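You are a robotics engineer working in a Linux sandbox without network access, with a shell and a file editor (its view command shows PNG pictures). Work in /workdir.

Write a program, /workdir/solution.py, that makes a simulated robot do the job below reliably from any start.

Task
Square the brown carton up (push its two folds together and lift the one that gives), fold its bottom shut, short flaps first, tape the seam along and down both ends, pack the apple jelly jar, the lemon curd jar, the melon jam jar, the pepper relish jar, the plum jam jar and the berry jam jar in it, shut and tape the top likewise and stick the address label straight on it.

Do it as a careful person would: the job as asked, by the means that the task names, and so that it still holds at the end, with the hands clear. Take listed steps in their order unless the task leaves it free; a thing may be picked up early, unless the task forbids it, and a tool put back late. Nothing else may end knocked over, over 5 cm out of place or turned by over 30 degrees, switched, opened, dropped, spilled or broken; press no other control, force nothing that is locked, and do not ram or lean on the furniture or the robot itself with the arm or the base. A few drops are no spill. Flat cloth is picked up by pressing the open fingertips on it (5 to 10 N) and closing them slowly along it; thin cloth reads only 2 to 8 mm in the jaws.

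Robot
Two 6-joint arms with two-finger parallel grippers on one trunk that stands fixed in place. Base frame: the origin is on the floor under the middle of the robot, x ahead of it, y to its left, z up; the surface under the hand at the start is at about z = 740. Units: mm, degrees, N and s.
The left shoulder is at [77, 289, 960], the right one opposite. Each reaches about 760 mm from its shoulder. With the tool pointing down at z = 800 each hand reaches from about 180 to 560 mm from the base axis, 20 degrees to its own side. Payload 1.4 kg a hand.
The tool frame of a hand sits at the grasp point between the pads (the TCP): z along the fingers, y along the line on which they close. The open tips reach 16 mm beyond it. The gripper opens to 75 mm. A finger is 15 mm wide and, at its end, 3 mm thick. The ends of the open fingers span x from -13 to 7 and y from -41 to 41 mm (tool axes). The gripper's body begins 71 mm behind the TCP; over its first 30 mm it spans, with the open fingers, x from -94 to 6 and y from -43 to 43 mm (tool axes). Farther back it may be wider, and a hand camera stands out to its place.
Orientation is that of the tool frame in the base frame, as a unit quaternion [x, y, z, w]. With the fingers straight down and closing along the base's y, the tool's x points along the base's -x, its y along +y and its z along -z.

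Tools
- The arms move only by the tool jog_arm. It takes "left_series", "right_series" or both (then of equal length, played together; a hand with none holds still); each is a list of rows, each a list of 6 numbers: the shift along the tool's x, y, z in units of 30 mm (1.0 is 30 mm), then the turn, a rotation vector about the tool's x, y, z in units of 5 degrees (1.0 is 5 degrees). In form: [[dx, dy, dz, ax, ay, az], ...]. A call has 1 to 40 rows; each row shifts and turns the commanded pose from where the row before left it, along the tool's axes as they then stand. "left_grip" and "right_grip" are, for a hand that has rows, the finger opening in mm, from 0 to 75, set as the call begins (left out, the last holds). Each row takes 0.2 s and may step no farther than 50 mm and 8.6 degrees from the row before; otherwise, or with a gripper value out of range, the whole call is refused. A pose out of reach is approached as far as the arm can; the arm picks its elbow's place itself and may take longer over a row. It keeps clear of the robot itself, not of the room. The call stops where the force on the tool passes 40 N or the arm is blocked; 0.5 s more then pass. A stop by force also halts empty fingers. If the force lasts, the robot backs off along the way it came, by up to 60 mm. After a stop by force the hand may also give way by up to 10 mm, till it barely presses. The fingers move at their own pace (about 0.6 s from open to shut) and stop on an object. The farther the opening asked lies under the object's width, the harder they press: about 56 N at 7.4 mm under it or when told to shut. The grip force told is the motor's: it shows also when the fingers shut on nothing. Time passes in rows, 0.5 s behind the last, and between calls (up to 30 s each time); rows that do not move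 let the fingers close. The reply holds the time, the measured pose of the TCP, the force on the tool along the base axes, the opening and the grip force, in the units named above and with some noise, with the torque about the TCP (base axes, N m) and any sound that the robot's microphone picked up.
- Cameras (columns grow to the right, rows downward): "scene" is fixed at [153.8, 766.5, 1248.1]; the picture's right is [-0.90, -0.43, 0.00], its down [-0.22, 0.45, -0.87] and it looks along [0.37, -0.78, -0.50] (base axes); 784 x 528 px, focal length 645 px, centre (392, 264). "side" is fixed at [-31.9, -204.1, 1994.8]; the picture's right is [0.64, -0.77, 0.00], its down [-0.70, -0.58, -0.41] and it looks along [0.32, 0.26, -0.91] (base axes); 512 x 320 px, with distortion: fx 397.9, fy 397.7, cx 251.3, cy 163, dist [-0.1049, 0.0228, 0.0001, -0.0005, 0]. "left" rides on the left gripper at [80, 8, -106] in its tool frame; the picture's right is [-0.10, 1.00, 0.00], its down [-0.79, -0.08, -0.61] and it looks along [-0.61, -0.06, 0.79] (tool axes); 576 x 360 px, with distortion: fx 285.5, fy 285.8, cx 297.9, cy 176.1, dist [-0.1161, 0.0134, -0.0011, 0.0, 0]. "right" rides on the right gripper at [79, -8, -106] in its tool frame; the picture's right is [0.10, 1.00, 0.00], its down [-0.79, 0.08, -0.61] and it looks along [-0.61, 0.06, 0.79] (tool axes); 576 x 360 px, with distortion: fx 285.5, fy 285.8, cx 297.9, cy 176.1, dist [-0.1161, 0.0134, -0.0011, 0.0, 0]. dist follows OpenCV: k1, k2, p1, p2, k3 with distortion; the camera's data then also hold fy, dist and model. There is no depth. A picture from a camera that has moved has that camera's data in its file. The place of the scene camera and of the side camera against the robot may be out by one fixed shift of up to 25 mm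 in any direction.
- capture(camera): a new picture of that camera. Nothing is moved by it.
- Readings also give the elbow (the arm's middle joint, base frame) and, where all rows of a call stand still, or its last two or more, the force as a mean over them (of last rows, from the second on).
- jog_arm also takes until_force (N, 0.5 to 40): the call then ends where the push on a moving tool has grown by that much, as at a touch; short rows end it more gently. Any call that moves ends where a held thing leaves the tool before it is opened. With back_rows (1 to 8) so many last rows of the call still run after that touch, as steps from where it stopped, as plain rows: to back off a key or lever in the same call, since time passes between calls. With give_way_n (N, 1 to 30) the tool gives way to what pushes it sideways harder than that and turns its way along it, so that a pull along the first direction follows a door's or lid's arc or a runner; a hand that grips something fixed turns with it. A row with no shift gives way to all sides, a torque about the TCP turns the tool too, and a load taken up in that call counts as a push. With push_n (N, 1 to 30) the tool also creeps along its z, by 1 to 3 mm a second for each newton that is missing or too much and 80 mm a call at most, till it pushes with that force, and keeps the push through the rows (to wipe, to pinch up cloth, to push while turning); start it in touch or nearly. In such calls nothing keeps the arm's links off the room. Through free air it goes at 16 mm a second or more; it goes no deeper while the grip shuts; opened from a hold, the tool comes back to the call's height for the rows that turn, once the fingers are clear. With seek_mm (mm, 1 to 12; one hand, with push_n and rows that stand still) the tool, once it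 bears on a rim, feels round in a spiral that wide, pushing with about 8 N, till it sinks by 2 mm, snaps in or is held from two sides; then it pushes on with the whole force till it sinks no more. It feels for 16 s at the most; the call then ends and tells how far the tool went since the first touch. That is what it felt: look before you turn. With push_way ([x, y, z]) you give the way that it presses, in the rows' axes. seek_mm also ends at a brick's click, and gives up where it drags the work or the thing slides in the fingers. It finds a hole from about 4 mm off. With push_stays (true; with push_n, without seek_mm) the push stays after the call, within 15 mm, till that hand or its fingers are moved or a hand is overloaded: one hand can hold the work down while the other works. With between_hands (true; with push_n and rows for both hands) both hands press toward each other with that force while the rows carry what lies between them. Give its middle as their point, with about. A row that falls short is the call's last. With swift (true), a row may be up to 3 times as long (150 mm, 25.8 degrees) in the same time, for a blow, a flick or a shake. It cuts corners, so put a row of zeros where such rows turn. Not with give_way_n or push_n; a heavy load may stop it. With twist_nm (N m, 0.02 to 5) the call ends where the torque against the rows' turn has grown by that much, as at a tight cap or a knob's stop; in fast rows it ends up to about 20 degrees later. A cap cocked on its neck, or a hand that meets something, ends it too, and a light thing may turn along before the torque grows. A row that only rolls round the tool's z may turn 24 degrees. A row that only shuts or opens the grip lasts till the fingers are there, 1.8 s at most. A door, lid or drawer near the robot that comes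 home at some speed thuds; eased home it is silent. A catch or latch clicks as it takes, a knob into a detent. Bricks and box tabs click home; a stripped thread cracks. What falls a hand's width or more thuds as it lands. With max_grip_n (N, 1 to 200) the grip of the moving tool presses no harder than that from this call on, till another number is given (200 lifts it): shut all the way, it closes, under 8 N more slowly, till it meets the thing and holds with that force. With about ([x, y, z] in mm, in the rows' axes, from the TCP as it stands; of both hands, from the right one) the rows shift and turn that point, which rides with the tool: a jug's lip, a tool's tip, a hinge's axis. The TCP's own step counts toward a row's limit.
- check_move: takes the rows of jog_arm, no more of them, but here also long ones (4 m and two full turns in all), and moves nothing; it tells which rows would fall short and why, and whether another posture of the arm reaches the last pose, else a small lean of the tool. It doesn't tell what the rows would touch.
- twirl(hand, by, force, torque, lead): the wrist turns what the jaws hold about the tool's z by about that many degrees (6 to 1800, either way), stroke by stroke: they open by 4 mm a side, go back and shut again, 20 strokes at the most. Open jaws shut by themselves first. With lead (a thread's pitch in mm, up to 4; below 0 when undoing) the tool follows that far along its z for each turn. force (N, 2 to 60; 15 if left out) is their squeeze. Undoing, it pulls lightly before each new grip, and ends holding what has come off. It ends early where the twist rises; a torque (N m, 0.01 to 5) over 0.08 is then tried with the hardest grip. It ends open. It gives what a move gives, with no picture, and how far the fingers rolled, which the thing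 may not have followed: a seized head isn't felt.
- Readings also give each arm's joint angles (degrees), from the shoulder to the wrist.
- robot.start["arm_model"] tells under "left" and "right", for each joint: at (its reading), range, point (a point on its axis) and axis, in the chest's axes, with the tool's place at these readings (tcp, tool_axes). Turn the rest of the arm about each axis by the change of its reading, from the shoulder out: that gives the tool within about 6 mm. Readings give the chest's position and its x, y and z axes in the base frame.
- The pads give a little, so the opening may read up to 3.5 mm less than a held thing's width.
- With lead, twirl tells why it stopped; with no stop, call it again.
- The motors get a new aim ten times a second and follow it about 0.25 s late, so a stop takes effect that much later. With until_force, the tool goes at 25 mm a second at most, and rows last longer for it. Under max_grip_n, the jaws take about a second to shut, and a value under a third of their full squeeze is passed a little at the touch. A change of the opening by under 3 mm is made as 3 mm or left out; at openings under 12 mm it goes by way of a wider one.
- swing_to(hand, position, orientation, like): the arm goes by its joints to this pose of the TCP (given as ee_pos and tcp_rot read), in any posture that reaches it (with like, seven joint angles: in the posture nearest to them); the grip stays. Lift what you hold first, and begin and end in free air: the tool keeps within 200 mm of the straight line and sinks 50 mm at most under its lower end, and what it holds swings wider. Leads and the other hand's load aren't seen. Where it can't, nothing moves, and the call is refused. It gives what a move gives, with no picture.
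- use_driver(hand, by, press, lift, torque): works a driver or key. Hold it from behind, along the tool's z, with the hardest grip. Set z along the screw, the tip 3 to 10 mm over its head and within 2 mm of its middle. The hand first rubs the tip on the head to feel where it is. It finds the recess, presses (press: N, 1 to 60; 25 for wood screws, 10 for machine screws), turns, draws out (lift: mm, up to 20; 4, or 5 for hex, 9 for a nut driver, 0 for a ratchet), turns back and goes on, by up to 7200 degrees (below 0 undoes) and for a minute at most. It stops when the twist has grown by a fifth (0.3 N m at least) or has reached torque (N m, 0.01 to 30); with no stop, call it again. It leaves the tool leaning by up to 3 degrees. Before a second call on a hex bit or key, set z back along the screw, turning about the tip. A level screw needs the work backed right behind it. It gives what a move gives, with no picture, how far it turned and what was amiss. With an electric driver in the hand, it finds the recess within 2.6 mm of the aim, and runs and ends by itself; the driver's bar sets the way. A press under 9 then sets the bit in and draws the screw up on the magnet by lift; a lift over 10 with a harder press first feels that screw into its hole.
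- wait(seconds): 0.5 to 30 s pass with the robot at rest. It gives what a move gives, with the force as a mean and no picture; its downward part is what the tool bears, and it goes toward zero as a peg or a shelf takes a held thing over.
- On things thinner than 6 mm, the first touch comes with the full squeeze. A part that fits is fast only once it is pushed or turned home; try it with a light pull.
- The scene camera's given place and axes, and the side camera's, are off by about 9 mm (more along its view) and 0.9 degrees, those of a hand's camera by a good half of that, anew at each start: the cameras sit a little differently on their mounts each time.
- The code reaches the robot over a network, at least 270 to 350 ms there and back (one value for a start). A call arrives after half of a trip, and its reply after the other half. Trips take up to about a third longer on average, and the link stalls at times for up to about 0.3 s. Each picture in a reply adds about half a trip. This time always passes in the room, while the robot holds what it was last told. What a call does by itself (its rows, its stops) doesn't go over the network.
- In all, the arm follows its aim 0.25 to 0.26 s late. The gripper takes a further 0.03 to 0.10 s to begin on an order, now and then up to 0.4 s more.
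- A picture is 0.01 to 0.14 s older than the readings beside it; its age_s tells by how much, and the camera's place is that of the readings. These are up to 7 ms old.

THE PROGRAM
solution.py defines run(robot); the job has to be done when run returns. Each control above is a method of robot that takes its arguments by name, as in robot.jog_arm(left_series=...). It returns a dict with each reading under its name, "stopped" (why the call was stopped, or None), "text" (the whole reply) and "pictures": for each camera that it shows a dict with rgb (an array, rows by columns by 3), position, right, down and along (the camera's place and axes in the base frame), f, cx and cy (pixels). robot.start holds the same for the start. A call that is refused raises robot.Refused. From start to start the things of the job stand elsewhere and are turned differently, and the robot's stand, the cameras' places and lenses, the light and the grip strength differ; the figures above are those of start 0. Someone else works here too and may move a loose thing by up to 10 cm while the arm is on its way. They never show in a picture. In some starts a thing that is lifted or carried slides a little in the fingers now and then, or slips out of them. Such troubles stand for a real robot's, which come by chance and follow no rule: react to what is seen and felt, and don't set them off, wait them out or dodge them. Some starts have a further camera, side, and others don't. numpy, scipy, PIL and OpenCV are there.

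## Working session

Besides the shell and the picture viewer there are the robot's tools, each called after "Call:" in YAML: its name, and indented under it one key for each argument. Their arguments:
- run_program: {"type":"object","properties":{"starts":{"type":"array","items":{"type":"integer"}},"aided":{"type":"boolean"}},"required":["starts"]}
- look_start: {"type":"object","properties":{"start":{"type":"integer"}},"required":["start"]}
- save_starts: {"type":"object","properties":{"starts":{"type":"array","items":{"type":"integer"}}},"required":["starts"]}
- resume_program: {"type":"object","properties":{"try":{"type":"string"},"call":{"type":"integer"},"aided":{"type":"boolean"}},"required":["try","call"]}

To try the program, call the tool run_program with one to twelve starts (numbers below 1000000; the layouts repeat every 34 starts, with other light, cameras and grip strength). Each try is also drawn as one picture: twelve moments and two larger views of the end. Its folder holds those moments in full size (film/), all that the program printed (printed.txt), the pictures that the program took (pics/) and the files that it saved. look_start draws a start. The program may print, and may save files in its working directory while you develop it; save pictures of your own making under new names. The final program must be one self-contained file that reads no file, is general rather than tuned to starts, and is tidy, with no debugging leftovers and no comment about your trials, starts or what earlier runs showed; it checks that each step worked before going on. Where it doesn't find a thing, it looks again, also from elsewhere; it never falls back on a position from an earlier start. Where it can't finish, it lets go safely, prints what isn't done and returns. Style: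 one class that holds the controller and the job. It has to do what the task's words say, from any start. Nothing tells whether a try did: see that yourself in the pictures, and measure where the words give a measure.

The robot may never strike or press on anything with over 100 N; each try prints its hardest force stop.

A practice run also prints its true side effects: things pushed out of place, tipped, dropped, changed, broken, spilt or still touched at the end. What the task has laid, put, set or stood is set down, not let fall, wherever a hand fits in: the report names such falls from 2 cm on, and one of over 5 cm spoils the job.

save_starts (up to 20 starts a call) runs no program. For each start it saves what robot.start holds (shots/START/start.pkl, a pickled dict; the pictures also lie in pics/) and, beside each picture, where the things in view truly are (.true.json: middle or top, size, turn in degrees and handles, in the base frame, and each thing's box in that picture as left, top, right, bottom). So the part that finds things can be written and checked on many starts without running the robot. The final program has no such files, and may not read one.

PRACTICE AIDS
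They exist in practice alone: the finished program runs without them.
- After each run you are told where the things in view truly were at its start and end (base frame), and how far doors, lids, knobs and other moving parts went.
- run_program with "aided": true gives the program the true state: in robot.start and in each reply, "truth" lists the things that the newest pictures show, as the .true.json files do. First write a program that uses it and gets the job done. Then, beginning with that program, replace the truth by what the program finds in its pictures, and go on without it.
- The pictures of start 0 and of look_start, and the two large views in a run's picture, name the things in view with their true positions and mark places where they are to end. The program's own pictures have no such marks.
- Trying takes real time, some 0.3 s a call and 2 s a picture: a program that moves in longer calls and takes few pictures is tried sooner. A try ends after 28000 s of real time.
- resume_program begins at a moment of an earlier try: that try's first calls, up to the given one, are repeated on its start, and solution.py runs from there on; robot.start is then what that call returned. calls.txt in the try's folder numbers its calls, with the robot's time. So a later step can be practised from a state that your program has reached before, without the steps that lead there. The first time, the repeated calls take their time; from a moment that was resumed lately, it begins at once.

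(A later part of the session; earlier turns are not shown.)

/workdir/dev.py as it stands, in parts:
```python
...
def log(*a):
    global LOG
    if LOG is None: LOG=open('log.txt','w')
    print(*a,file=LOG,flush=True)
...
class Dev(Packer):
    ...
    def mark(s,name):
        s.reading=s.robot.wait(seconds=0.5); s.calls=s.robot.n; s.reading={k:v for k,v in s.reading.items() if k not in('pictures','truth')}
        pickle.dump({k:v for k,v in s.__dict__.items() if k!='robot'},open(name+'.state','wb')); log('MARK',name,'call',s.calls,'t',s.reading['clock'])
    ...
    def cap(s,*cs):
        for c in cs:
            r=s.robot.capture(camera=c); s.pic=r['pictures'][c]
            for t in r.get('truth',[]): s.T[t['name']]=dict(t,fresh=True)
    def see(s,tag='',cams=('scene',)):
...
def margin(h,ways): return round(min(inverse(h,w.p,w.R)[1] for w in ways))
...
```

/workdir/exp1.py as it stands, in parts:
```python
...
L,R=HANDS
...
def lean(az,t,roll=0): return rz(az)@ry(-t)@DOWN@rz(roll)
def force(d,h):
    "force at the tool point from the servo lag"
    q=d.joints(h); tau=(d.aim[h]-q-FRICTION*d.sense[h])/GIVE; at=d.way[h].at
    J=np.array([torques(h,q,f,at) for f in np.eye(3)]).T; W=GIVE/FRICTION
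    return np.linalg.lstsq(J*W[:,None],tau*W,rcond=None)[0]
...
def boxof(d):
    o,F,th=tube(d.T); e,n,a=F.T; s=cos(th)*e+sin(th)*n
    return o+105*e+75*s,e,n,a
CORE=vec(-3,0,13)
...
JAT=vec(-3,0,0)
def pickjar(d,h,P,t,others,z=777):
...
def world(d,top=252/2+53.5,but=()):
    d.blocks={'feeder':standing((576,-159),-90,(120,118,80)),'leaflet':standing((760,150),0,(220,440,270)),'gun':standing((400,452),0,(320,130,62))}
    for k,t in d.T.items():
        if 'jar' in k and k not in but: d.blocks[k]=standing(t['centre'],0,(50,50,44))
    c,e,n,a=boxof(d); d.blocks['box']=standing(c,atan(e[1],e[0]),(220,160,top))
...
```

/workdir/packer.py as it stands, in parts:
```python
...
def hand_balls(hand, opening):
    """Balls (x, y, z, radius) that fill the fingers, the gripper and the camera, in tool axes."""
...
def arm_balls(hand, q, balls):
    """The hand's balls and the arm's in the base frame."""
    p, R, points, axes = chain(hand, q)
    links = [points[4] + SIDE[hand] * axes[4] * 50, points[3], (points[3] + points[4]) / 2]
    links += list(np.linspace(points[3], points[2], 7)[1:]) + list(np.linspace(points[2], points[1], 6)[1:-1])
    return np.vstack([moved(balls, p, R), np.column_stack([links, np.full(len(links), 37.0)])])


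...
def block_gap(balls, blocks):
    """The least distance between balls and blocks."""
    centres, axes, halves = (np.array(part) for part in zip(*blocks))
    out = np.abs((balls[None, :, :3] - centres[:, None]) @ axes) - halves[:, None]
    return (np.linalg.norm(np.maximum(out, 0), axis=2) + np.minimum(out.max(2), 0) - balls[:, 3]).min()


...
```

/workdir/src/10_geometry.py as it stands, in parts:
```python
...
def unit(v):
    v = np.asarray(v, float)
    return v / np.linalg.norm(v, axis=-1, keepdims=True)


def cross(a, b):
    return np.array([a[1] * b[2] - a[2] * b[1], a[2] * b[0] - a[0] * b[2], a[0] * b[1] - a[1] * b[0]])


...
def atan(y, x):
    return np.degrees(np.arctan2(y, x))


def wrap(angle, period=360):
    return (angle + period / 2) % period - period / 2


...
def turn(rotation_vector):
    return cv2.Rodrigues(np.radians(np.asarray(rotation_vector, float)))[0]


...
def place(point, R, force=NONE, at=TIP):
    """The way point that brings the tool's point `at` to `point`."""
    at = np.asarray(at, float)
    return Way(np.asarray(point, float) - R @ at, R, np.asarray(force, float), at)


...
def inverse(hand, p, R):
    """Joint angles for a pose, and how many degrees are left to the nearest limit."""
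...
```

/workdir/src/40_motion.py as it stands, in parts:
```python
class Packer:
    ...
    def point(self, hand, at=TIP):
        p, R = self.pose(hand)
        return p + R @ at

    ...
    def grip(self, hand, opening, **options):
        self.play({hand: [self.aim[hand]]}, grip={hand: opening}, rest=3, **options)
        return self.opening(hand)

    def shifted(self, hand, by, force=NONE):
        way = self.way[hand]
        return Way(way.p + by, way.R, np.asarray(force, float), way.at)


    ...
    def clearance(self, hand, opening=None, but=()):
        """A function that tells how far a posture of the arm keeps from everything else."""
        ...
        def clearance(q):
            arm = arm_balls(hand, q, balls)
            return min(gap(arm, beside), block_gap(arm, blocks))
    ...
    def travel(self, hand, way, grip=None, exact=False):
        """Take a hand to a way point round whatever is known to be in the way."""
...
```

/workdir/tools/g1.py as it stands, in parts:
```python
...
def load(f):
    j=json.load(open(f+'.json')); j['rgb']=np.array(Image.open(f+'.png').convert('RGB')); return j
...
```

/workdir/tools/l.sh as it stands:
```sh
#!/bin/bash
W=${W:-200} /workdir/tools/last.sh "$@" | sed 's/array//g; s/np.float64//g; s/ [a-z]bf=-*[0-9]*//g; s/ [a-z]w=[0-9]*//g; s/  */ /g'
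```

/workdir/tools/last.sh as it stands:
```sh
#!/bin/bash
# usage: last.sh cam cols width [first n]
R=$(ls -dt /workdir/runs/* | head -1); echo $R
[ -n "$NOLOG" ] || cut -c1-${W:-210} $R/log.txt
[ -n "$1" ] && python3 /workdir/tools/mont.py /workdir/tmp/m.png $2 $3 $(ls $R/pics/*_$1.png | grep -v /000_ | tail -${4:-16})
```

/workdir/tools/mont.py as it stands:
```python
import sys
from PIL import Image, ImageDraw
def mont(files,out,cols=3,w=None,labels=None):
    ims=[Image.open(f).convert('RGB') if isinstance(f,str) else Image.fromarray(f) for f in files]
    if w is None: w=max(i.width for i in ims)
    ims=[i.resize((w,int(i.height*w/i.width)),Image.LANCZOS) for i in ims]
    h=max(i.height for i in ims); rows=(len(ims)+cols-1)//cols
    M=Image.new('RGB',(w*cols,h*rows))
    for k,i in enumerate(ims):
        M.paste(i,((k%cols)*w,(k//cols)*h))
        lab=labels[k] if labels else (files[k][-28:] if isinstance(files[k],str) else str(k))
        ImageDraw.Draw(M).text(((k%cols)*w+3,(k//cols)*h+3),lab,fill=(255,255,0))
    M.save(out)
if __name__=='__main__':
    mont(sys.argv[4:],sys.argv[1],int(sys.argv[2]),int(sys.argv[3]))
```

```bash
cd /workdir; cat tools/cal1.py; cat tools/o2.py; python3 tools/mont.py tmp/m.png 4 480 $(for s in 3 6 9 10 12 14 16 18 19 21 27 32 31 33 8 26; do echo shots/$s/pics/*_scene.png; done)
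```

```text
import sys; sys.path.insert(0,'/workdir')
from lib import *; from vis import *
from mont import mont
np.set_printoptions(precision=2)
JARS=np.array([[265,-85],[234,-181],[347,-85],[356,-225],[450,-66],[552,11]],float)
def model(g):
    a,b,c,e,w,m=g  # long flap end, short flap end, long corner, short corner, slot half width, slot centre
    def P(u,v): return [380+v,155-u,752.3 if u>-30 else 751.5-(-30-u)*0.033]
    S=[]
    for s in (1,-1):
        S+=[(P(175-5,s*a),P(-22,s*a),s),(P(-40,s*b),P(-172,s*b),s),(P(c,s*60),P(c,s*118),-s*-1*-1),(P(-e,s*60),P(-e,s*115),s)]
    pts=[];tan=[]
    for p,q,s in S:
        p=np.array(p);q=np.array(q); n=int(np.linalg.norm(q-p)//8) if 0 else (20 if abs(p[1]-q[1])>1 else 8)
        for t in np.linspace(0,1,n):
            x=p+(q-p)*t; o=np.array([np.sign(x[0]-380),0,0]) if abs(p[1]-q[1])>1 else np.array([0,np.sign(x[1]-155),0])
            pts.append(x); tan.append(o)
    return np.array(pts),np.array(tan,float)
def chroma(rgb):
    f=cv2.GaussianBlur(rgb.astype(np.float32),(0,0),0.7); return f
def edges(c,P,N,rad):
    f=chroma(c.rgb); uv=c.proj(P); T=np.cross(N,[0,0,1]); t=c.proj(P+T)-uv; n=np.c_[t[:,1],-t[:,0]]; n/=np.linalg.norm(n,axis=1)[:,None]
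    n*=np.sign(((c.proj(P+N)-uv)*n).sum(1))[:,None]
    s=np.arange(-rad-4,rad+4.01,0.5); X=(uv[:,None]+s[None,:,None]*n[:,None]).astype(np.float32)
    v=cv2.remap(f,X[...,0],X[...,1],cv2.INTER_LINEAR,borderValue=(np.nan,)*3)
    card=(v[...,0]-v[...,1])/(v.sum(-1)+20); g=v[...,0]
    d=(g[:,6:-10]-g[:,10:-6])*(card[:,:-16]>0.04)*(card[:,16:]<0.02)*((v[...,1]-v[...,0])[:,16:]>0)
    d=np.nan_to_num(d); k=d.argmax(1); i=np.arange(len(P)); k=np.clip(k,1,d.shape[1]-2)
    a,b,cc=d[i,k-1],d[i,k],d[i,k+1]; sub=np.clip(0.5*(a-cc)/np.minimum(a-2*b+cc,-1e-6),-.5,.5)
    return uv+(s[8:-8][k]+sub*.5)[:,None]*n,n,b>15
def lids(c):
    f=c.rgb.astype(np.float32); mx=f.max(2); mn=f.min(2); out=[]
    m=((mn/(mx+1)>0.62)&(mx>110)).astype(np.uint8); m=ndi.binary_fill_holes(m); L,n=ndi.label(m)
    for k,sl in enumerate(ndi.find_objects(L)):
        mm=(L==k+1).astype(np.uint8); A=mm.sum()
        if A<60 or A>5000: continue
        ct=max(cv2.findContours(mm,cv2.RETR_EXTERNAL,cv2.CHAIN_APPROX_NONE)[0],key=len)[:,0].astype(float)
        W=c.onplane(ct,783)[:,:2]; (x,y),(a,b),an=cv2.fitEllipse(W.astype(np.float32)); r=np.linalg.norm(W-[x,y],axis=1)
        if 11<r.mean()<21 and r.std()<0.11*r.mean(): out.append(c.proj([x,y,783]))
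    return np.array(out).reshape(-1,2)
G=np.array([126,122,177,177,3,-30.])
def solve(c0):
    x=np.zeros(6); P,N=model(G); D=lids(c0)
    for rad in (30,30,20,12,6,4,3):
        c=c0.moved(x); e,n,ok=edges(c,P,N,rad); J=np.c_[JARS,np.full(6,783.)]
        pr=[(k,D[np.linalg.norm(D-u,axis=1).argmin()]) for k,u in enumerate(c.proj(J)) if len(D) and np.linalg.norm(D-u,axis=1).min()<rad+4]
        def res(x):
            c=c0.moved(x); r=((c.proj(P[ok])-e[ok])*n[ok]).sum(1)
            return np.r_[r,np.ravel([c.proj(J[k])-u for k,u in pr])*1.5,x[:3]/30,x[3:]/10]
        o=least_squares(res,x,loss='cauchy',f_scale=max(rad/6,.6)); x=o.x
    return x,np.median(abs(o.fun[:ok.sum()])),ok.sum(),pr,(e[ok],n[ok],ok)
if __name__=='__main__':
  out=[]
  for s in (0,34,68):
    L=pickle.load(open(f'runs/005_start{s}/cal.pkl','rb')); ims=[]
    for e in L:
        c0=Cam(e['pic']); x,r,n,pr,ed=solve(c0); c=c0.moved(x)
        out.append(dict(s=s,h=e['h'],r=e['r'],cmd=e['cmd'],pic={k:(v if k!='rgb' else 0) for k,v in e['pic'].items()},x=x,pr=pr,ed=ed))
        if s==0: print(s,e['h'],x,round(r,2),n,len(pr))
        im=c.rgb.copy()
        for u in c.proj(np.r_[model(G)[0],np.c_[JARS,np.full(6,783.)]]): cv2.circle(im,tuple(np.clip(u,-99,999).round().astype(int)),1,(255,0,255),-1)
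        ims.append(im)
    if s==0: mont(ims[::3],'tmp/m.png',4,480)
  pickle.dump(out,open('tmp/cal.pkl','wb'))
import sys,pickle; sys.path.insert(0,'/workdir'); sys.path.insert(0,'/workdir/tools')
from vis import *; from mont import mont
ims=[]
for s in range(34):
    st=pickle.load(open(f'shots/{s}/start.pkl','rb')); P=st['pictures']; c=Cam(P.get('side',P['scene']))
    im=c.ortho(100,900,-550,700,745,4.).copy()
    for y in range(-400,601,200): cv2.line(im,(int((700-y)/4),0),(int((700-y)/4),250),(255,255,0) if y==0 else (200,200,200),1)
    for x in range(200,801,200): cv2.line(im,(0,int((900-x)/4)),(340,int((900-x)/4)),(255,255,0) if x==400 else (200,200,200),1)
    cv2.putText(im,str(s),(2,14),0,.5,(255,0,0),2); ims.append(im)
ims+=[ims[0]*0]
cv2.imwrite('tmp/m.png',np.vstack([np.hstack(ims[i:i+5]) for i in range(0,35,5)])[...,::-1])
print(sum('side' in pickle.load(open(f'shots/{s}/start.pkl','rb'))['pictures'] for s in range(34)))
```

View /workdir/tmp/m.png

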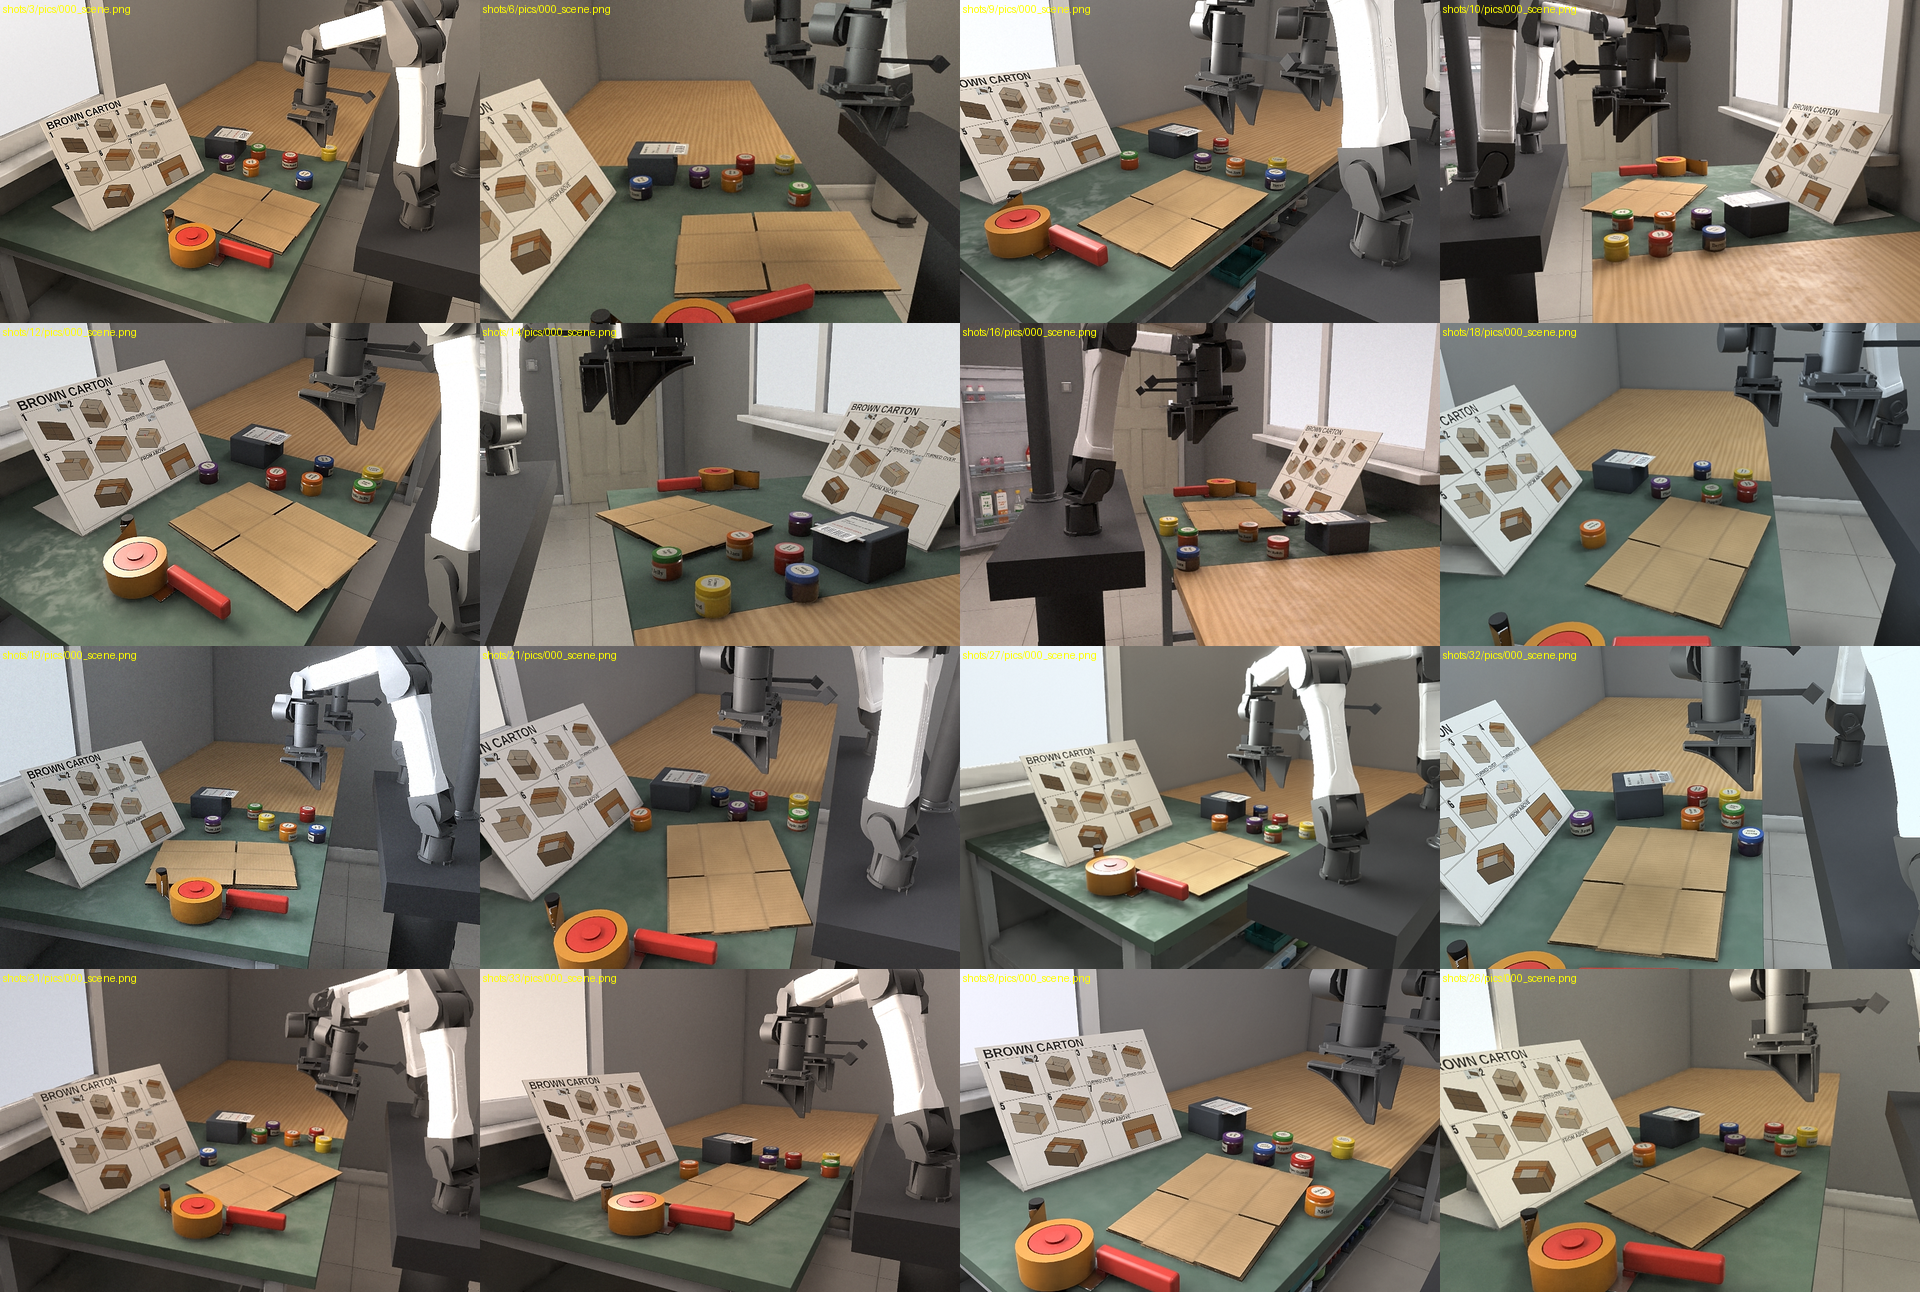

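```bash
cd /workdir; cat > tmp/p1.py <<'E'
import sys; sys.path.insert(0,'/workdir')
from exp1 import *
def walls(c,e,n):
    A=np.column_stack([e,n,Z]); c=vec(*c[:2],828)
    return [Block(c+e*s*106.5,A,vec(2,77,86)) for s in(-1,1)]+[Block(c+n*s*77,A,vec(106,2,90)) for s in(-1,1)]
for c in (vec(378,-18,0),vec(440,-30,0),vec(440,30,0)):
    e=-Y; n=X; W=walls(c,e,n); print(c)
    for op,z,cases in ((58,780,[(-20,14),(-15,12)]),(24,772-16,[(12,0),(25,-6),(-52,25)])):
      for s,t in cases:
        for m,phi in ((36,17),(-36,-17),(45,20),(-45,-20)):
            best=[]
            for dt in (0,):
                O=turn(-e*phi*-1)@lean(90,t) ; O=O if O[:,2]@n*phi>0 else turn(e*-phi)@lean(90,t)
                w=place(vec(*(c+e*s+n*m)[:2],z+(16 if op==24 else 0)),O,at=JAT if op>30 else TIP); q,mg=inverse(R,w.p,O); B=arm_balls(R,q,hand_balls(R,op))
                print('  ',op,s,t,m,phi,'margin',round(mg),'hand',round(block_gap(B[:18],W)),'body',round(block_gap(B[18:26],W)),'cam',round(block_gap(B[26:29],W)),'arm',round(block_gap(B[29:],W)))
E
python3 tmp/p1.py
```

```text
[378. -18.   0.]
   58 -20 14 36 17 margin 37 hand -8 body 16 cam -4 arm 34
   58 -20 14 -36 -17 margin 27 hand -8 body 16 cam -4 arm -4
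   58 -20 14 45 20 margin 37 hand -13 body 16 cam -4 arm 34
   58 -20 14 -45 -20 margin 27 hand -13 body 16 cam -4 arm -6
   58 -15 12 36 17 margin 37 hand -8 body 17 cam -6 arm 32
   58 -15 12 -36 -17 margin 27 hand -8 body 17 cam -6 arm -4
   58 -15 12 45 20 margin 37 hand -13 body 16 cam -6 arm 32
   58 -15 12 -45 -20 margin 26 hand -13 body 16 cam -6 arm -7
   24 12 0 36 17 margin 34 hand 13 body 24 cam -10 arm 22
   24 12 0 -36 -17 margin 20 hand 13 body 25 cam -10 arm -9
   24 12 0 45 20 margin 35 hand 9 body 22 cam -10 arm 21
   24 12 0 -45 -20 margin 18 hand 9 body 22 cam -10 arm -12
   24 25 -6 36 17 margin 32 hand 13 body 23 cam -9 arm 11
   24 25 -6 -36 -17 margin 15 hand 13 body 23 cam -9 arm -11
   24 25 -6 45 20 margin 33 hand 8 body 19 cam -9 arm 10
   24 25 -6 -45 -20 margin 13 hand 8 body 19 cam -9 arm -12
   24 -52 25 36 17 margin 40 hand 4 body 11 cam 6 arm 39
   24 -52 25 -36 -17 margin 30 hand 4 body 11 cam 6 arm 2
   24 -52 25 45 20 margin 40 hand 4 body 11 cam 6 arm 35
   24 -52 25 -45 -20 margin 29 hand 4 body 11 cam 6 arm -2
[440. -30.   0.]
   58 -20 14 36 17 margin 30 hand -8 body 16 cam -4 arm 32
   58 -20 14 -36 -17 margin 17 hand -8 body 16 cam -4 arm -7
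   58 -20 14 45 20 margin 31 hand -13 body 16 cam -4 arm 31
   58 -20 14 -45 -20 margin 16 hand -13 body 16 cam -4 arm -10
   58 -15 12 36 17 margin 30 hand -8 body 17 cam -6 arm 31
   58 -15 12 -36 -17 margin 16 hand -8 body 17 cam -6 arm -8
   58 -15 12 45 20 margin 30 hand -13 body 16 cam -6 arm 31
   58 -15 12 -45 -20 margin 15 hand -13 body 16 cam -6 arm -11
   24 12 0 36 17 margin 27 hand 13 body 24 cam -10 arm 25
   24 12 0 -36 -17 margin 7 hand 13 body 24 cam -10 arm -12
   24 12 0 45 20 margin 28 hand 9 body 22 cam -11 arm 25
   24 12 0 -45 -20 margin 4 hand 9 body 22 cam -11 arm -15
   24 25 -6 36 17 margin 25 hand 13 body 23 cam -9 arm 15
   24 25 -6 -36 -17 margin 1 hand 13 body 23 cam -9 arm -14
   24 25 -6 45 20 margin 26 hand 8 body 19 cam -9 arm 15
   24 25 -6 -45 -20 margin -2 hand 8 body 19 cam -9 arm -15
   24 -52 25 36 17 margin 33 hand 4 body 11 cam 6 arm 38
   24 -52 25 -36 -17 margin 20 hand 4 body 11 cam 6 arm -2
   24 -52 25 45 20 margin 33 hand 4 body 11 cam 6 arm 35
   24 -52 25 -45 -20 margin 19 hand 4 body 11 cam 6 arm -7
[440.  30.   0.]
   58 -20 14 36 17 margin 22 hand -8 body 16 cam -4 arm 34
   58 -20 14 -36 -17 margin 0 hand -8 body 16 cam -4 arm -4
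   58 -20 14 45 20 margin 22 hand -13 body 16 cam -4 arm 33
   58 -20 14 -45 -20 margin -5 hand -13 body 16 cam -4 arm -7
   58 -15 12 36 17 margin 21 hand -8 body 17 cam -6 arm 33
   58 -15 12 -36 -17 margin -5 hand -8 body 17 cam -6 arm -5
   58 -15 12 45 20 margin 22 hand -13 body 16 cam -6 arm 33
   58 -15 12 -45 -20 margin -8 hand -14 body 14 cam -7 arm -6
   24 12 0 36 17 margin 17 hand 13 body 25 cam -11 arm 22
   24 12 0 -36 -17 margin -24 hand -1 body 11 cam -21 arm 2
   24 12 0 45 20 margin 18 hand 9 body 22 cam -10 arm 22
   24 12 0 -45 -20 margin -26 hand -7 body 6 cam -19 arm 2
   24 25 -6 36 17 margin 14 hand 13 body 23 cam -9 arm 12
   24 25 -6 -36 -17 margin -31 hand -6 body 4 cam -17 arm 6
   24 25 -6 45 20 margin 15 hand 8 body 19 cam -9 arm 11
   24 25 -6 -45 -20 margin -33 hand -13 body -2 cam -16 arm 8
   24 -52 25 36 17 margin 25 hand 4 body 11 cam 6 arm 38
   24 -52 25 -36 -17 margin 9 hand 4 body 11 cam 6 arm 1
   24 -52 25 45 20 margin 26 hand 4 body 11 cam 6 arm 35
   24 -52 25 -45 -20 margin 7 hand 4 body 11 cam 6 arm -3
```

```bash
cd /workdir; cat > solution.py <<'E'
import sys,time; sys.path.insert(0,'/workdir')
from exp1 import *
@safe
def run(robot):
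    d=Dev(robot,'071_start0/moved')
    d.see('look',('scene','side')); world(d)
    J={k:np.array(t['centre']) for k,t in d.T.items() if 'jar' in k}
    for name,s,t,m,phi,push in (('berry',-14,13,-23,-13,1),('plum',-14,13,28,18,1),('melon',-72,40,-23,-13,0),('pepper',-72,40,28,18,0),('lemon',-14,13,-23,-13,0),('apple',-14,13,28,18,0)):
        key=[q for q in J if name in q][0]; J.pop(key); P=np.array(d.T[key]['centre']); t0=time.time(); pickjar(d,R,P,t,J.values(),z=772)
        def at(s,m,z,t,phi=0,at=JAT): return place(vec(*(c+e*s+n*m)[:2],z),turn(e*-phi*(cross(e,Z)@n)*-1*-1)@lean(az,t),at=at)
        def show(tag,cams=('scene',)):
            d.see(tag,cams); q=d.point(R,JAT)-c; j=np.array(d.T[key]['centre'])-boxof(d)[0]; log('    tcp',vec(q@e,q@n,q[2]+c[2]),'F',force(d,R),'jar',vec(j@e,j@n,d.T[key]['centre'][2]),d.T[key]['tilt'],d.T[key]['fresh'],'box',boxof(d)[0]-c)
        c,e,n,a=boxof(d); e=unit(e*[1,1,0]); n=cross(Z,e); az=atan(-e[1],-e[0]); world(d,but=[key])
        assert at(0,0,0,0,10).R[:,2]@n>0
        te=max(t,20); se=-14-(te-13)*1.6
        d.travel(R,at(se,0,975,te)); d.go(R,at(se,0,935,te),exact=True)
        d.go(R,at(s,0,850,t),at(s,m,812,t,phi),step=10,exact=True); show('low')
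        d.load[R]=(0,JAT); d.go(R,at(s,m,782,t,phi),step=5); show('down'); d.holding=None; d.carried[R]=np.zeros((0,4))
        d.grip(R,60); show('open')
        if push:
            m1=m*1.4
            d.go(R,at(-52,m,780,28,phi),step=8); d.grip(R,22); d.go(R,at(-50,m1,782,28,phi),at(-10,m1,782,12,phi),at(24,m1*1.1,782,-3,phi),step=6); show('pushed'); d.go(R,at(-10,m,800,12,phi))
        else: d.go(R,at(s,m,812,t,phi),step=10)
        d.go(R,at(s,0,850,t),at(se,0,935,te),at(se,0,965,te),step=10); show('out',('scene','side','right')); world(d)
        log('TIME',time.time()-t0)
    d.mark('packed')
E
python3 - <<'E'
import sys; sys.path.insert(0,'/workdir')
from exp1 import *
e=-Y;n=X;phi=10
print((turn(e*-phi*(cross(e,Z)@n)*-1*-1)@lean(90,0))[:,2]@n)
E
```

```text
0.17364817766693033
```

Call:
resume_program:
  try: "071_start0"
  call: 540
  aided: true

```text
start 0: the program ran to its end; ended at 1167 s after 110 calls; force stops 0; side effects: parcel right top is still touched; picture: runs/079_start0/film.png
truly, at the start (base frame, mm): brown carton middle [380.0, 230.0, 742.0], turned -90.0 degrees; apple jelly jar middle [265.0, -85.0, 761.0], turned -99.0 degrees; brown carton inside top [335.0, 230.0, 818.0], turned -90.0 degrees; lemon curd jar middle [234.0, -181.0, 761.0], turned -174.0 degrees; melon jam jar middle [347.0, -85.0, 761.0], turned -81.0 degrees; pepper relish jar middle [356.0, -225.0, 761.0], turned -9.0 degrees; plum jam jar middle [450.0, -66.0, 761.0], turned -143.0 degrees; berry jam jar middle [552.0, 11.0, 761.0], turned 52.0 degrees; address label middle [550.0, -160.0, 815.0], turned -90.0 degrees; brown carton back bottom flap middle [291.0, 80.0, 751.0], turned to 0.0 degrees (shut 90.0, open 0.0); brown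 carton back wall middle [380.0, 80.0, 751.0], turned to 178.0 degrees (shut 90.0, open 0.0); brown carton right bottom flap middle [295.0, 50.0, 744.0], turned to -0.0 degrees (shut 90.0, open 0.0); brown carton right wall middle [380.0, 50.0, 744.0], turned to 2.0 degrees (shut 90.0, open 0.0); brown carton front bottom flap middle [291.0, 230.0, 742.0], turned to 0.0 degrees (shut 90.0, open 0.0); brown carton back top flap middle [469.0, 80.0, 751.0], turned to 0.0 degrees (shut 90.0, open 0.0); brown carton left bottom flap middle [295.0, 260.0, 748.0], turned to 0.0 degrees (shut 90.0, open 0.0)
truly, at the end (base frame, mm): brown carton middle [446.0, -57.0, 793.0], turned -95.0 degrees; apple jelly jar middle [262.0, -84.0, 761.0], turned -98.0 degrees; brown carton inside top [370.0, -50.0, 748.0], turned -95.0 degrees; lemon curd jar middle [234.0, -181.0, 761.0], turned -174.0 degrees; melon jam jar middle [339.0, 16.0, 769.0], turned -110.0 degrees; pepper relish jar middle [411.0, 9.0, 769.0], turned 8.0 degrees; plum jam jar middle [390.0, -59.0, 765.0], turned -135.0 degrees; berry jam jar middle [339.0, -57.0, 765.0], turned 94.0 degrees; address label middle [550.0, -159.0, 815.0], turned -90.0 degrees; brown carton right wall middle [359.0, -159.0, 793.0], turned to 87.4 degrees (shut 90.0, open 0.0); brown carton right top flap middle [359.0, -145.0, 875.0], turned to 21.9 degrees (shut 90.0, open 0.0); brown carton back wall middle [292.0, -49.0, 792.0], turned to 92.6 degrees (shut 90.0, open 0.0); brown carton back top flap middle [291.0, -49.0, 881.0], turned to -0.8 degrees (shut 90.0, open 0.0); brown carton right bottom flap middle [361.0, -121.0, 746.0], turned to 89.7 degrees (shut 90.0, open 0.0); brown carton back bottom flap middle [331.0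, -52.0, 742.0], turned to 89.6 degrees (shut 90.0, open 0.0); brown carton front bottom flap middle [408.0, -53.0, 742.0], turned to 89.6 degrees (shut 90.0, open 0.0)
truly, parts that move: brown carton back bottom flap turns from 90 (shut) to 0 (open) degrees: 0 at the start, 0 to 89.6 on the way, 89.6 at the end; brown carton back wall turns from 90 (shut) to 0 (open) degrees: 178 at the start, 92.6 to 178 on the way, 92.6 at the end; brown carton right bottom flap turns from 90 (shut) to 0 (open) degrees: -0 at the start, -0 to 89.7 on the way, 89.7 at the end; brown carton right wall turns from 90 (shut) to 0 (open) degrees: 2 at the start, 2 to 87.4 on the way, 87.4 at the end; brown carton front bottom flap turns from 90 (shut) to 0 (open) degrees: 0 at the start, 0 to 89.8 on the way, 89.6 at the end; brown carton back top flap turns from 90 (shut) to 0 (open) degrees: 0 at the start, -0.9 to 0 on the way, -0.8 at the end; brown carton left bottom flap turns from 90 (shut) to 0 (open) degrees: 0 at the start, 0 to 89.7 on the way, 89.7 at the end; brown carton right top flap turns from 90 (shut) to 0 (open) degrees: 0.7 at the start, -1.4 to 21.9 on the way, 21.9 at the end
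```

```bash
cd /workdir; tools/l.sh right 3 500 9 | grep -v '^T '
```

```text
/workdir/runs/079_start0
resumed 071_start0/moved drift [([ 0.1, 0. , -0.1]), ([-0.1, 0. , -0.2])]
pick [ 556. -376. 761.] 13 20 16
jar 49.5
 tcp [-16.9 -23.7 805. ] F [ 0. -0.4 1.2] jar [-24.2 -30.4 789. ] 14 True box [ 0.4 -7.3 0.4]
 tcp [-15.3 -25.6 789.1] F [ 0.4 -0. -4.4] jar [-22.6 -32.4 773. ] 14 True box [-0.5 -8.7 0.5]
 tcp [-14.5 -26.7 779.2] F [ 0.2 -0.9 -1.1] jar [-20.4 -33.7 768. ] 8 True box [-0.3 -9.5 0.5]
 tcp [ 0. -26.2 788.9] F [-0.1 -4.1 -5. ] jar [ 12.6 -28.6 770. ] 13 True box [ 2.6 -15.4 0.6]
 tcp [-24.6 2.8 961. ] F [ 0.2 0.3 -0.3] jar [ 6.2 -29. 765. ] 0 True box [ 2.1 -17.8 0. ]
TIME 55.392916440963745
pick [ 454. -405. 761.] 13 60 20
jar 49.8
 tcp [-16.5 20.6 808.7] F [ 1.1 0.8 -0.8] jar [-23.6 20.8 796. ] 16 True box [ 1.5 -7.2 0.6]
 tcp [-16.2 21.5 786.3] F [ 3.2 0.7 -5.4] jar [-23.4 21.6 774. ] 16 True box [ 2.7 -8. 0.4]
 tcp [-19.6 26. 780.6] F [ 0.7 -0.6 -1. ] jar [-21.4 26.2 768. ] 7 True box [ 1.2 -7.9 0.6]
 tcp [ 0.5 52.3 792.5] F [ 0.4 -2.9 -3.4] jar [ 12.3 28.3 770. ] 16 True box [ 1. -12.1 0.3]
 tcp [-26.1 -0.8 961.3] F [0. 0.2 0. ] jar [ 5.6 21.1 766. ] 1 True box [ -9. -16. 0.]
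TIME 54.768954038619995
pick [ 355. -401. 761.] 40 60 20
jar 49.5
 tcp [-73.7 -21.3 813.9] F [-0.1 0.2 1. ] jar [-71.5 -26.2 804. ] 13 True box [0. 0.3 0.4]
 tcp [-68.1 -26.9 784.5] F [ 0.6 2. -1.7] jar [-65.1 -31.4 774. ] 14 True box [-0.3 0.2 0.4]
 tcp [-67.8 -25.6 785.2] F [ 0.5 2.6 -2.8] jar [-65. -32.4 769. ] 1 True box [-0.3 0.2 0.4]
 tcp [-56.7 0.1 957.7] F [-0.3 -0.3 1.1] jar [-64.8 -32.7 769. ] 1 True box [ 0.1 0.5 -0.1]
TIME 45.704365968704224
pick [ 340. -231. 761.] 40 60 20
jar 49.8
 tcp [-72.7 29.5 813.1] F [ 1.3 1.4 -0.6] jar [177.9 -15.9 761. ] 0 False box [-0.2 0.2 0.2]
 tcp [-68.4 27.8 784. ] F [ 1.5 2.4 -3.5] jar [178.8 -15. 761. ] 0 False box [-0.9 1.2 0.3]
 tcp [-69.4 30. 783.6] F [ 0. 1. -1.9] jar [180.2 -14.2 761. ] 0 False box [-1.7 2.6 0.3]
 tcp [-53.8 -1. 958.4] F [0. 0.2 0.7] jar [-64.9 36. 769. ] 0 True box [-1.6 2.8 0.1]
TIME 46.23290419578552
pick [ 234. -181. 761.] 13 60 20
 !! 649 ["right hand out of reach, approached as far as the arm can: row 1 (row 1: the arm would meet the robot's body; short by 19.0 mm and 4.0 degrees)"]
```

View /workdir/tmp/m.png

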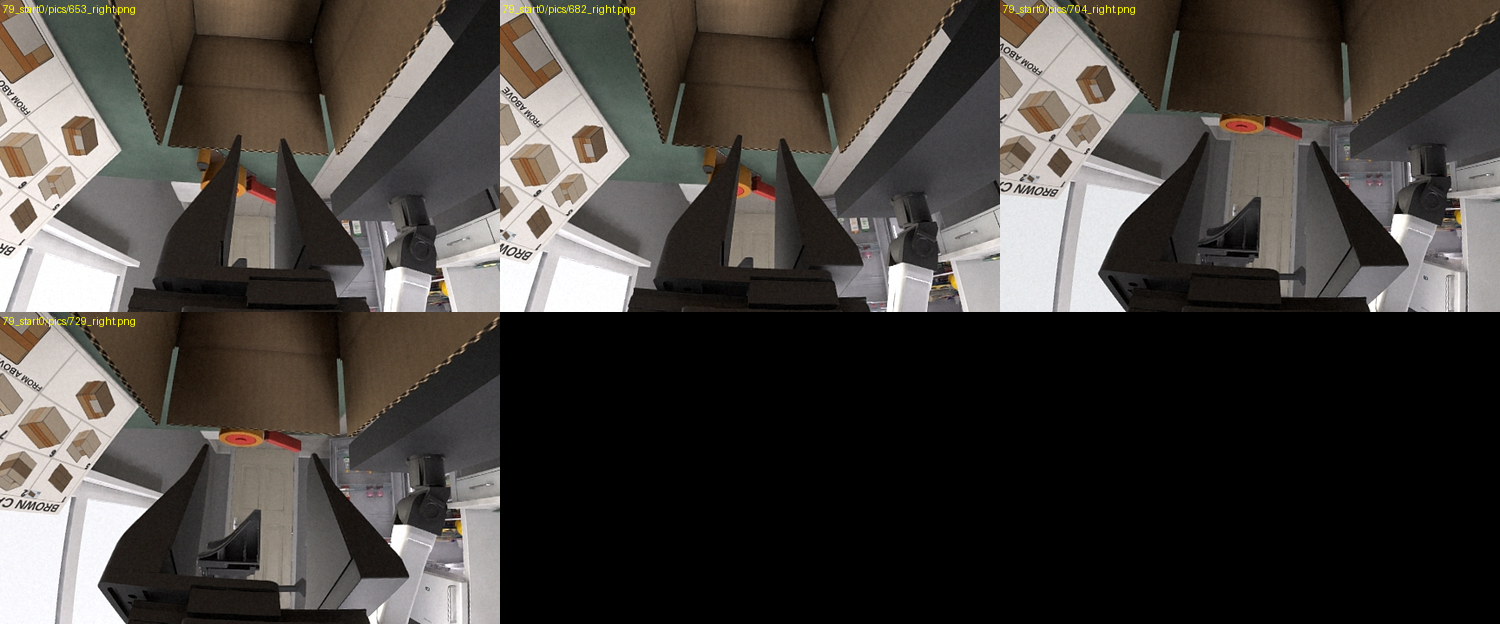

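```bash
cd /workdir; python3 - <<'E'
import re
s=open('exp1.py').read()
s+='''
def pickjar2(d,h,key,t,z=772):
    P=np.array(d.T[key]['centre']); best=None; cl=d.clearance(h,75,but=[key])
    for az in range(-180,180,10):
        O=lean(az,t); ws=[place(vec(*P[:2],zz),O,at=JAT) for zz in (z,z+70)]; m=min(margin(h,ws),20)
        if m<3: continue
        g=min(min(cl(inverse(h,w.p,w.R)[0]) for w in ws),20); sc=min(m,g)-abs(wrap(az-60))/100
        if best is None or sc>best[0]: best=(sc,az,O)
    sc,az,O=best; log('pick',P,t,az,round(sc)); P=vec(*P[:2],z)
    d.travel(h,place(P+Z*50,O,at=JAT),grip=75,exact=True); d.go(h,place(P,O,at=JAT),step=10,exact=True)
    log('jar',d.grip(h,40)); d.holding=h; d.load[h]=(2.5,JAT); d.carried[h]=np.array([[*(JAT+O.T@Z*-12),33]]); d.go(h,place(P+Z*70,O,at=JAT))
'''
open('exp1.py','w').write(s)
E
cat > solution.py <<'E'
import sys,time; sys.path.insert(0,'/workdir')
from exp1 import *
@safe
def run(robot):
    d=Dev(robot,'071_start0/moved')
    d.see('look',('scene','side')); world(d)
    for name,s,t,m,phi in (('berry',-72,40,-23,-13),('plum',-72,40,28,18),('bend',0,0,0,0),('melon',66,5,-23,-13),('pepper',66,5,28,18),('lemon',-2,12,-23,-13),('apple',-2,12,28,18)):
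        c,e,n,a=boxof(d); e=unit(e*[1,1,0]); n=cross(Z,e); az=atan(-e[1],-e[0])
        if name=='bend':
            def tip(p,F=0,off=0):
                u=Z*cos(p)+e*sin(p); w=e*cos(p)-Z*sin(p); return place(c+e*106.5+Z*47.5+u*56-w*(9+off),lean(az,5),w*F,at=CORE)
            w=tip(0,off=12); d.travel(R,w._replace(p=w.p+Z*50),grip=0); d.go(R,w)
            for p in (10,30,60,80,95,105): d.go(R,tip(p,F=p/40),step=6); d.see(p); log(force(d,R))
            d.go(R,*[tip(p) for p in (80,60,40)],step=8); d.go(R,d.shifted(R,Z*60)); d.see('bent',('scene','side')); d.mark('bent'); continue
        key=[q for q in d.T if name in q][0]; t0=time.time(); pickjar2(d,R,key,t)
        def at(s,m,z,t,phi=0,at=JAT): return place(vec(*(c+e*s+n*m)[:2],z),turn(-e*phi*(cross(e,Z)@n))@lean(az,t),at=at)
        def show(tag,cams=('scene',)):
            d.see(tag,cams); q=d.point(R,JAT)-c; j=np.array(d.T[key]['centre'])-boxof(d)[0]; log('    tcp',vec(q@e,q@n,q[2]+c[2]),'F',force(d,R),'jar',vec(j@e,j@n,d.T[key]['centre'][2]),d.T[key]['tilt'],d.T[key]['fresh'],'box',boxof(d)[0]-c)
        world(d,but=[key])
        te=max(t,15); se=min(s,30)+(15 if s<-30 else 0)
        d.travel(R,at(se,0,975,te)); d.go(R,at(se,0,935,te),exact=True)
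        d.go(R,at(s,0,850,t),at(s,m,812,t,phi),step=10,exact=True); show('low')
        d.load[R]=(0,JAT); d.go(R,at(s,m,783,t,phi),step=5); show('down'); d.holding=None; d.carried[R]=np.zeros((0,4))
        d.grip(R,60)
        d.go(R,at(s,m,812,t,phi),at(s,0,850,t),step=10); d.cap('right'); d.go(R,at(se,0,935,te),at(se,0,965,te),step=10); show('out',('scene','side')); world(d)
        log('TIME',time.time()-t0)
    d.mark('packed')
E
python3 - <<'E'
import sys; sys.path.insert(0,'/workdir')
from exp1 import *
e=-Y;n=X;phi=10
print((turn(-e*phi*(cross(e,Z)@n))@lean(90,0))[:,2]@n)
st=pickle.load(open('shots/0/start.pkl','rb')); print({k:v for k,v in st.items() if k not in('pictures','text','arm_model','truth')}); print({k:v for k,v in st['pictures']['left'].items() if k!='rgb'})
E
```

```text
0.17364817766693033
{'stopped': None, 'clock': 0.0, 'left_ee_pos': [318.1, 96.2, 979.0], 'left_tcp_rot': [0.005, 1.0, -0.007, 0.0], 'left_ft_force': [-0.1, 0.4, -0.1], 'left_ft_torque': [-0.02, 0.0, 0.0], 'left_opening': 74.9, 'left_grasp_force': 0.1, 'left_joint angles': [33.8, 20.1, 0.0, 81.0, 78.5, 89.3, 33.2], 'left_elbow': [152.0, 238.1, 1207.8], 'right_ee_pos': [355.4, -168.4, 955.0], 'right_tcp_rot': [-0.005, 1.0, 0.006, 0.0], 'right_ft_force': [0.2, 0.3, -0.4], 'right_ft_torque': [0.01, 0.0, 0.03], 'right_opening': 74.9, 'right_grasp_force': 0.1, 'right_joint angles': [21.0, 20.2, 0.0, 86.4, 73.2, 89.4, 20.5], 'right_elbow': [164.0, -260.1, 1207.9], 'chest position': [0.1, -0.0, 960.1], 'chest axes': [[1.0, 0.0, 0.0], [0.0, 1.0, 0.0], [0.0, 0.0, 1.0]]}
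{'position': array([ 238.8,  105.9, 1084.9]), 'right': array([ 0.1,  1. , -0. ]), 'down': array([ 0.8, -0.1,  0.6]), 'along': array([ 0.6, -0.1, -0.8]), 'f': 285.5, 'cx': 297.9, 'cy': 176.1, 'fy': 285.8, 'dist': array([-0.1,  0. , -0. ,  0. ,  0. ]), 'model': 'radial', 'age_s': 0.069}
```

Call:
resume_program:
  try: "071_start0"
  call: 540
  aided: true

```text
start 0: the program ran to its end; ended at 1165 s after 111 calls; force stops 0; side effects: none; picture: runs/080_start0/film.png
truly, at the start (base frame, mm): brown carton middle [380.0, 230.0, 742.0], turned -90.0 degrees; apple jelly jar middle [265.0, -85.0, 761.0], turned -99.0 degrees; brown carton inside top [335.0, 230.0, 818.0], turned -90.0 degrees; lemon curd jar middle [234.0, -181.0, 761.0], turned -174.0 degrees; melon jam jar middle [347.0, -85.0, 761.0], turned -81.0 degrees; pepper relish jar middle [356.0, -225.0, 761.0], turned -9.0 degrees; plum jam jar middle [450.0, -66.0, 761.0], turned -143.0 degrees; berry jam jar middle [552.0, 11.0, 761.0], turned 52.0 degrees; address label middle [550.0, -160.0, 815.0], turned -90.0 degrees; brown carton back bottom flap middle [291.0, 80.0, 751.0], turned to 0.0 degrees (shut 90.0, open 0.0); brown carton back wall middle [380.0, 80.0, 751.0], turned to 178.0 degrees (shut 90.0, open 0.0); brown carton right bottom flap middle [295.0, 50.0, 744.0], turned to -0.0 degrees (shut 90.0, open 0.0); brown carton right wall middle [380.0, 50.0, 744.0], turned to 2.0 degrees (shut 90.0, open 0.0); brown carton front bottom flap middle [291.0, 230.0, 742.0], turned to 0.0 degrees (shut 90.0, open 0.0); brown carton back top flap middle [469.0, 80.0, 751.0], turned to 0.0 degrees (shut 90.0, open 0.0); brown carton left bottom flap middle [295.0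, 260.0, 748.0], turned to 0.0 degrees (shut 90.0, open 0.0)
truly, at the end (base frame, mm): brown carton middle [456.0, -65.0, 793.0], turned -89.0 degrees; apple jelly jar middle [264.0, -85.0, 761.0], turned -99.0 degrees; brown carton inside top [380.0, -67.0, 748.0], turned -89.0 degrees; lemon curd jar middle [234.0, -181.0, 761.0], turned -174.0 degrees; melon jam jar middle [337.0, -139.0, 778.0], turned -111.0 degrees; pepper relish jar middle [419.0, -146.0, 769.0], turned 125.0 degrees; plum jam jar middle [410.0, -2.0, 769.0], turned -157.0 degrees; berry jam jar middle [340.0, -4.0, 769.0], turned 37.0 degrees; address label middle [550.0, -159.0, 815.0], turned -90.0 degrees; brown carton back top flap middle [301.0, -75.0, 881.0], turned to -1.5 degrees (shut 90.0, open 0.0); brown carton right top flap middle [382.0, -177.0, 878.0], turned to 0.7 degrees (shut 90.0, open 0.0); brown carton back wall middle [303.0, -75.0, 792.0], turned to 92.6 degrees (shut 90.0, open 0.0); red tape gun middle [393.0, 455.0, 769.0], turned -42.0 degrees; brown carton right wall middle [382.0, -177.0, 793.0], turned to 87.4 degrees (shut 90.0, open 0.0); brown carton left top flap middle [376.0, 37.0, 878.0], turned to -1.4 degrees (shut 90.0, open 0.0); brown carton right bottom flap middle [380.0, -139.0, 746.0], turned to 89.7 degrees (shut 90.0, open 0.0)
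truly, parts that move: brown carton back bottom flap turns from 90 (shut) to 0 (open) degrees: 0 at the start, 0 to 89.7 on the way, 89.7 at the end; brown carton back wall turns from 90 (shut) to 0 (open) degrees: 178 at the start, 92.6 to 178 on the way, 92.6 at the end; brown carton right bottom flap turns from 90 (shut) to 0 (open) degrees: -0 at the start, -0 to 89.7 on the way, 89.7 at the end; brown carton right wall turns from 90 (shut) to 0 (open) degrees: 2 at the start, 2 to 87.4 on the way, 87.4 at the end; brown carton front bottom flap turns from 90 (shut) to 0 (open) degrees: 0 at the start, 0 to 89.8 on the way, 89.7 at the end; brown carton back top flap turns from 90 (shut) to 0 (open) degrees: 0 at the start, -1.5 to 0 on the way, -1.5 at the end; brown carton left bottom flap turns from 90 (shut) to 0 (open) degrees: 0 at the start, 0 to 89.7 on the way, 89.7 at the end; brown carton right top flap turns from 90 (shut) to 0 (open) degrees: 0.7 at the start, -6.5 to 3.2 on the way, 0.7 at the end
```

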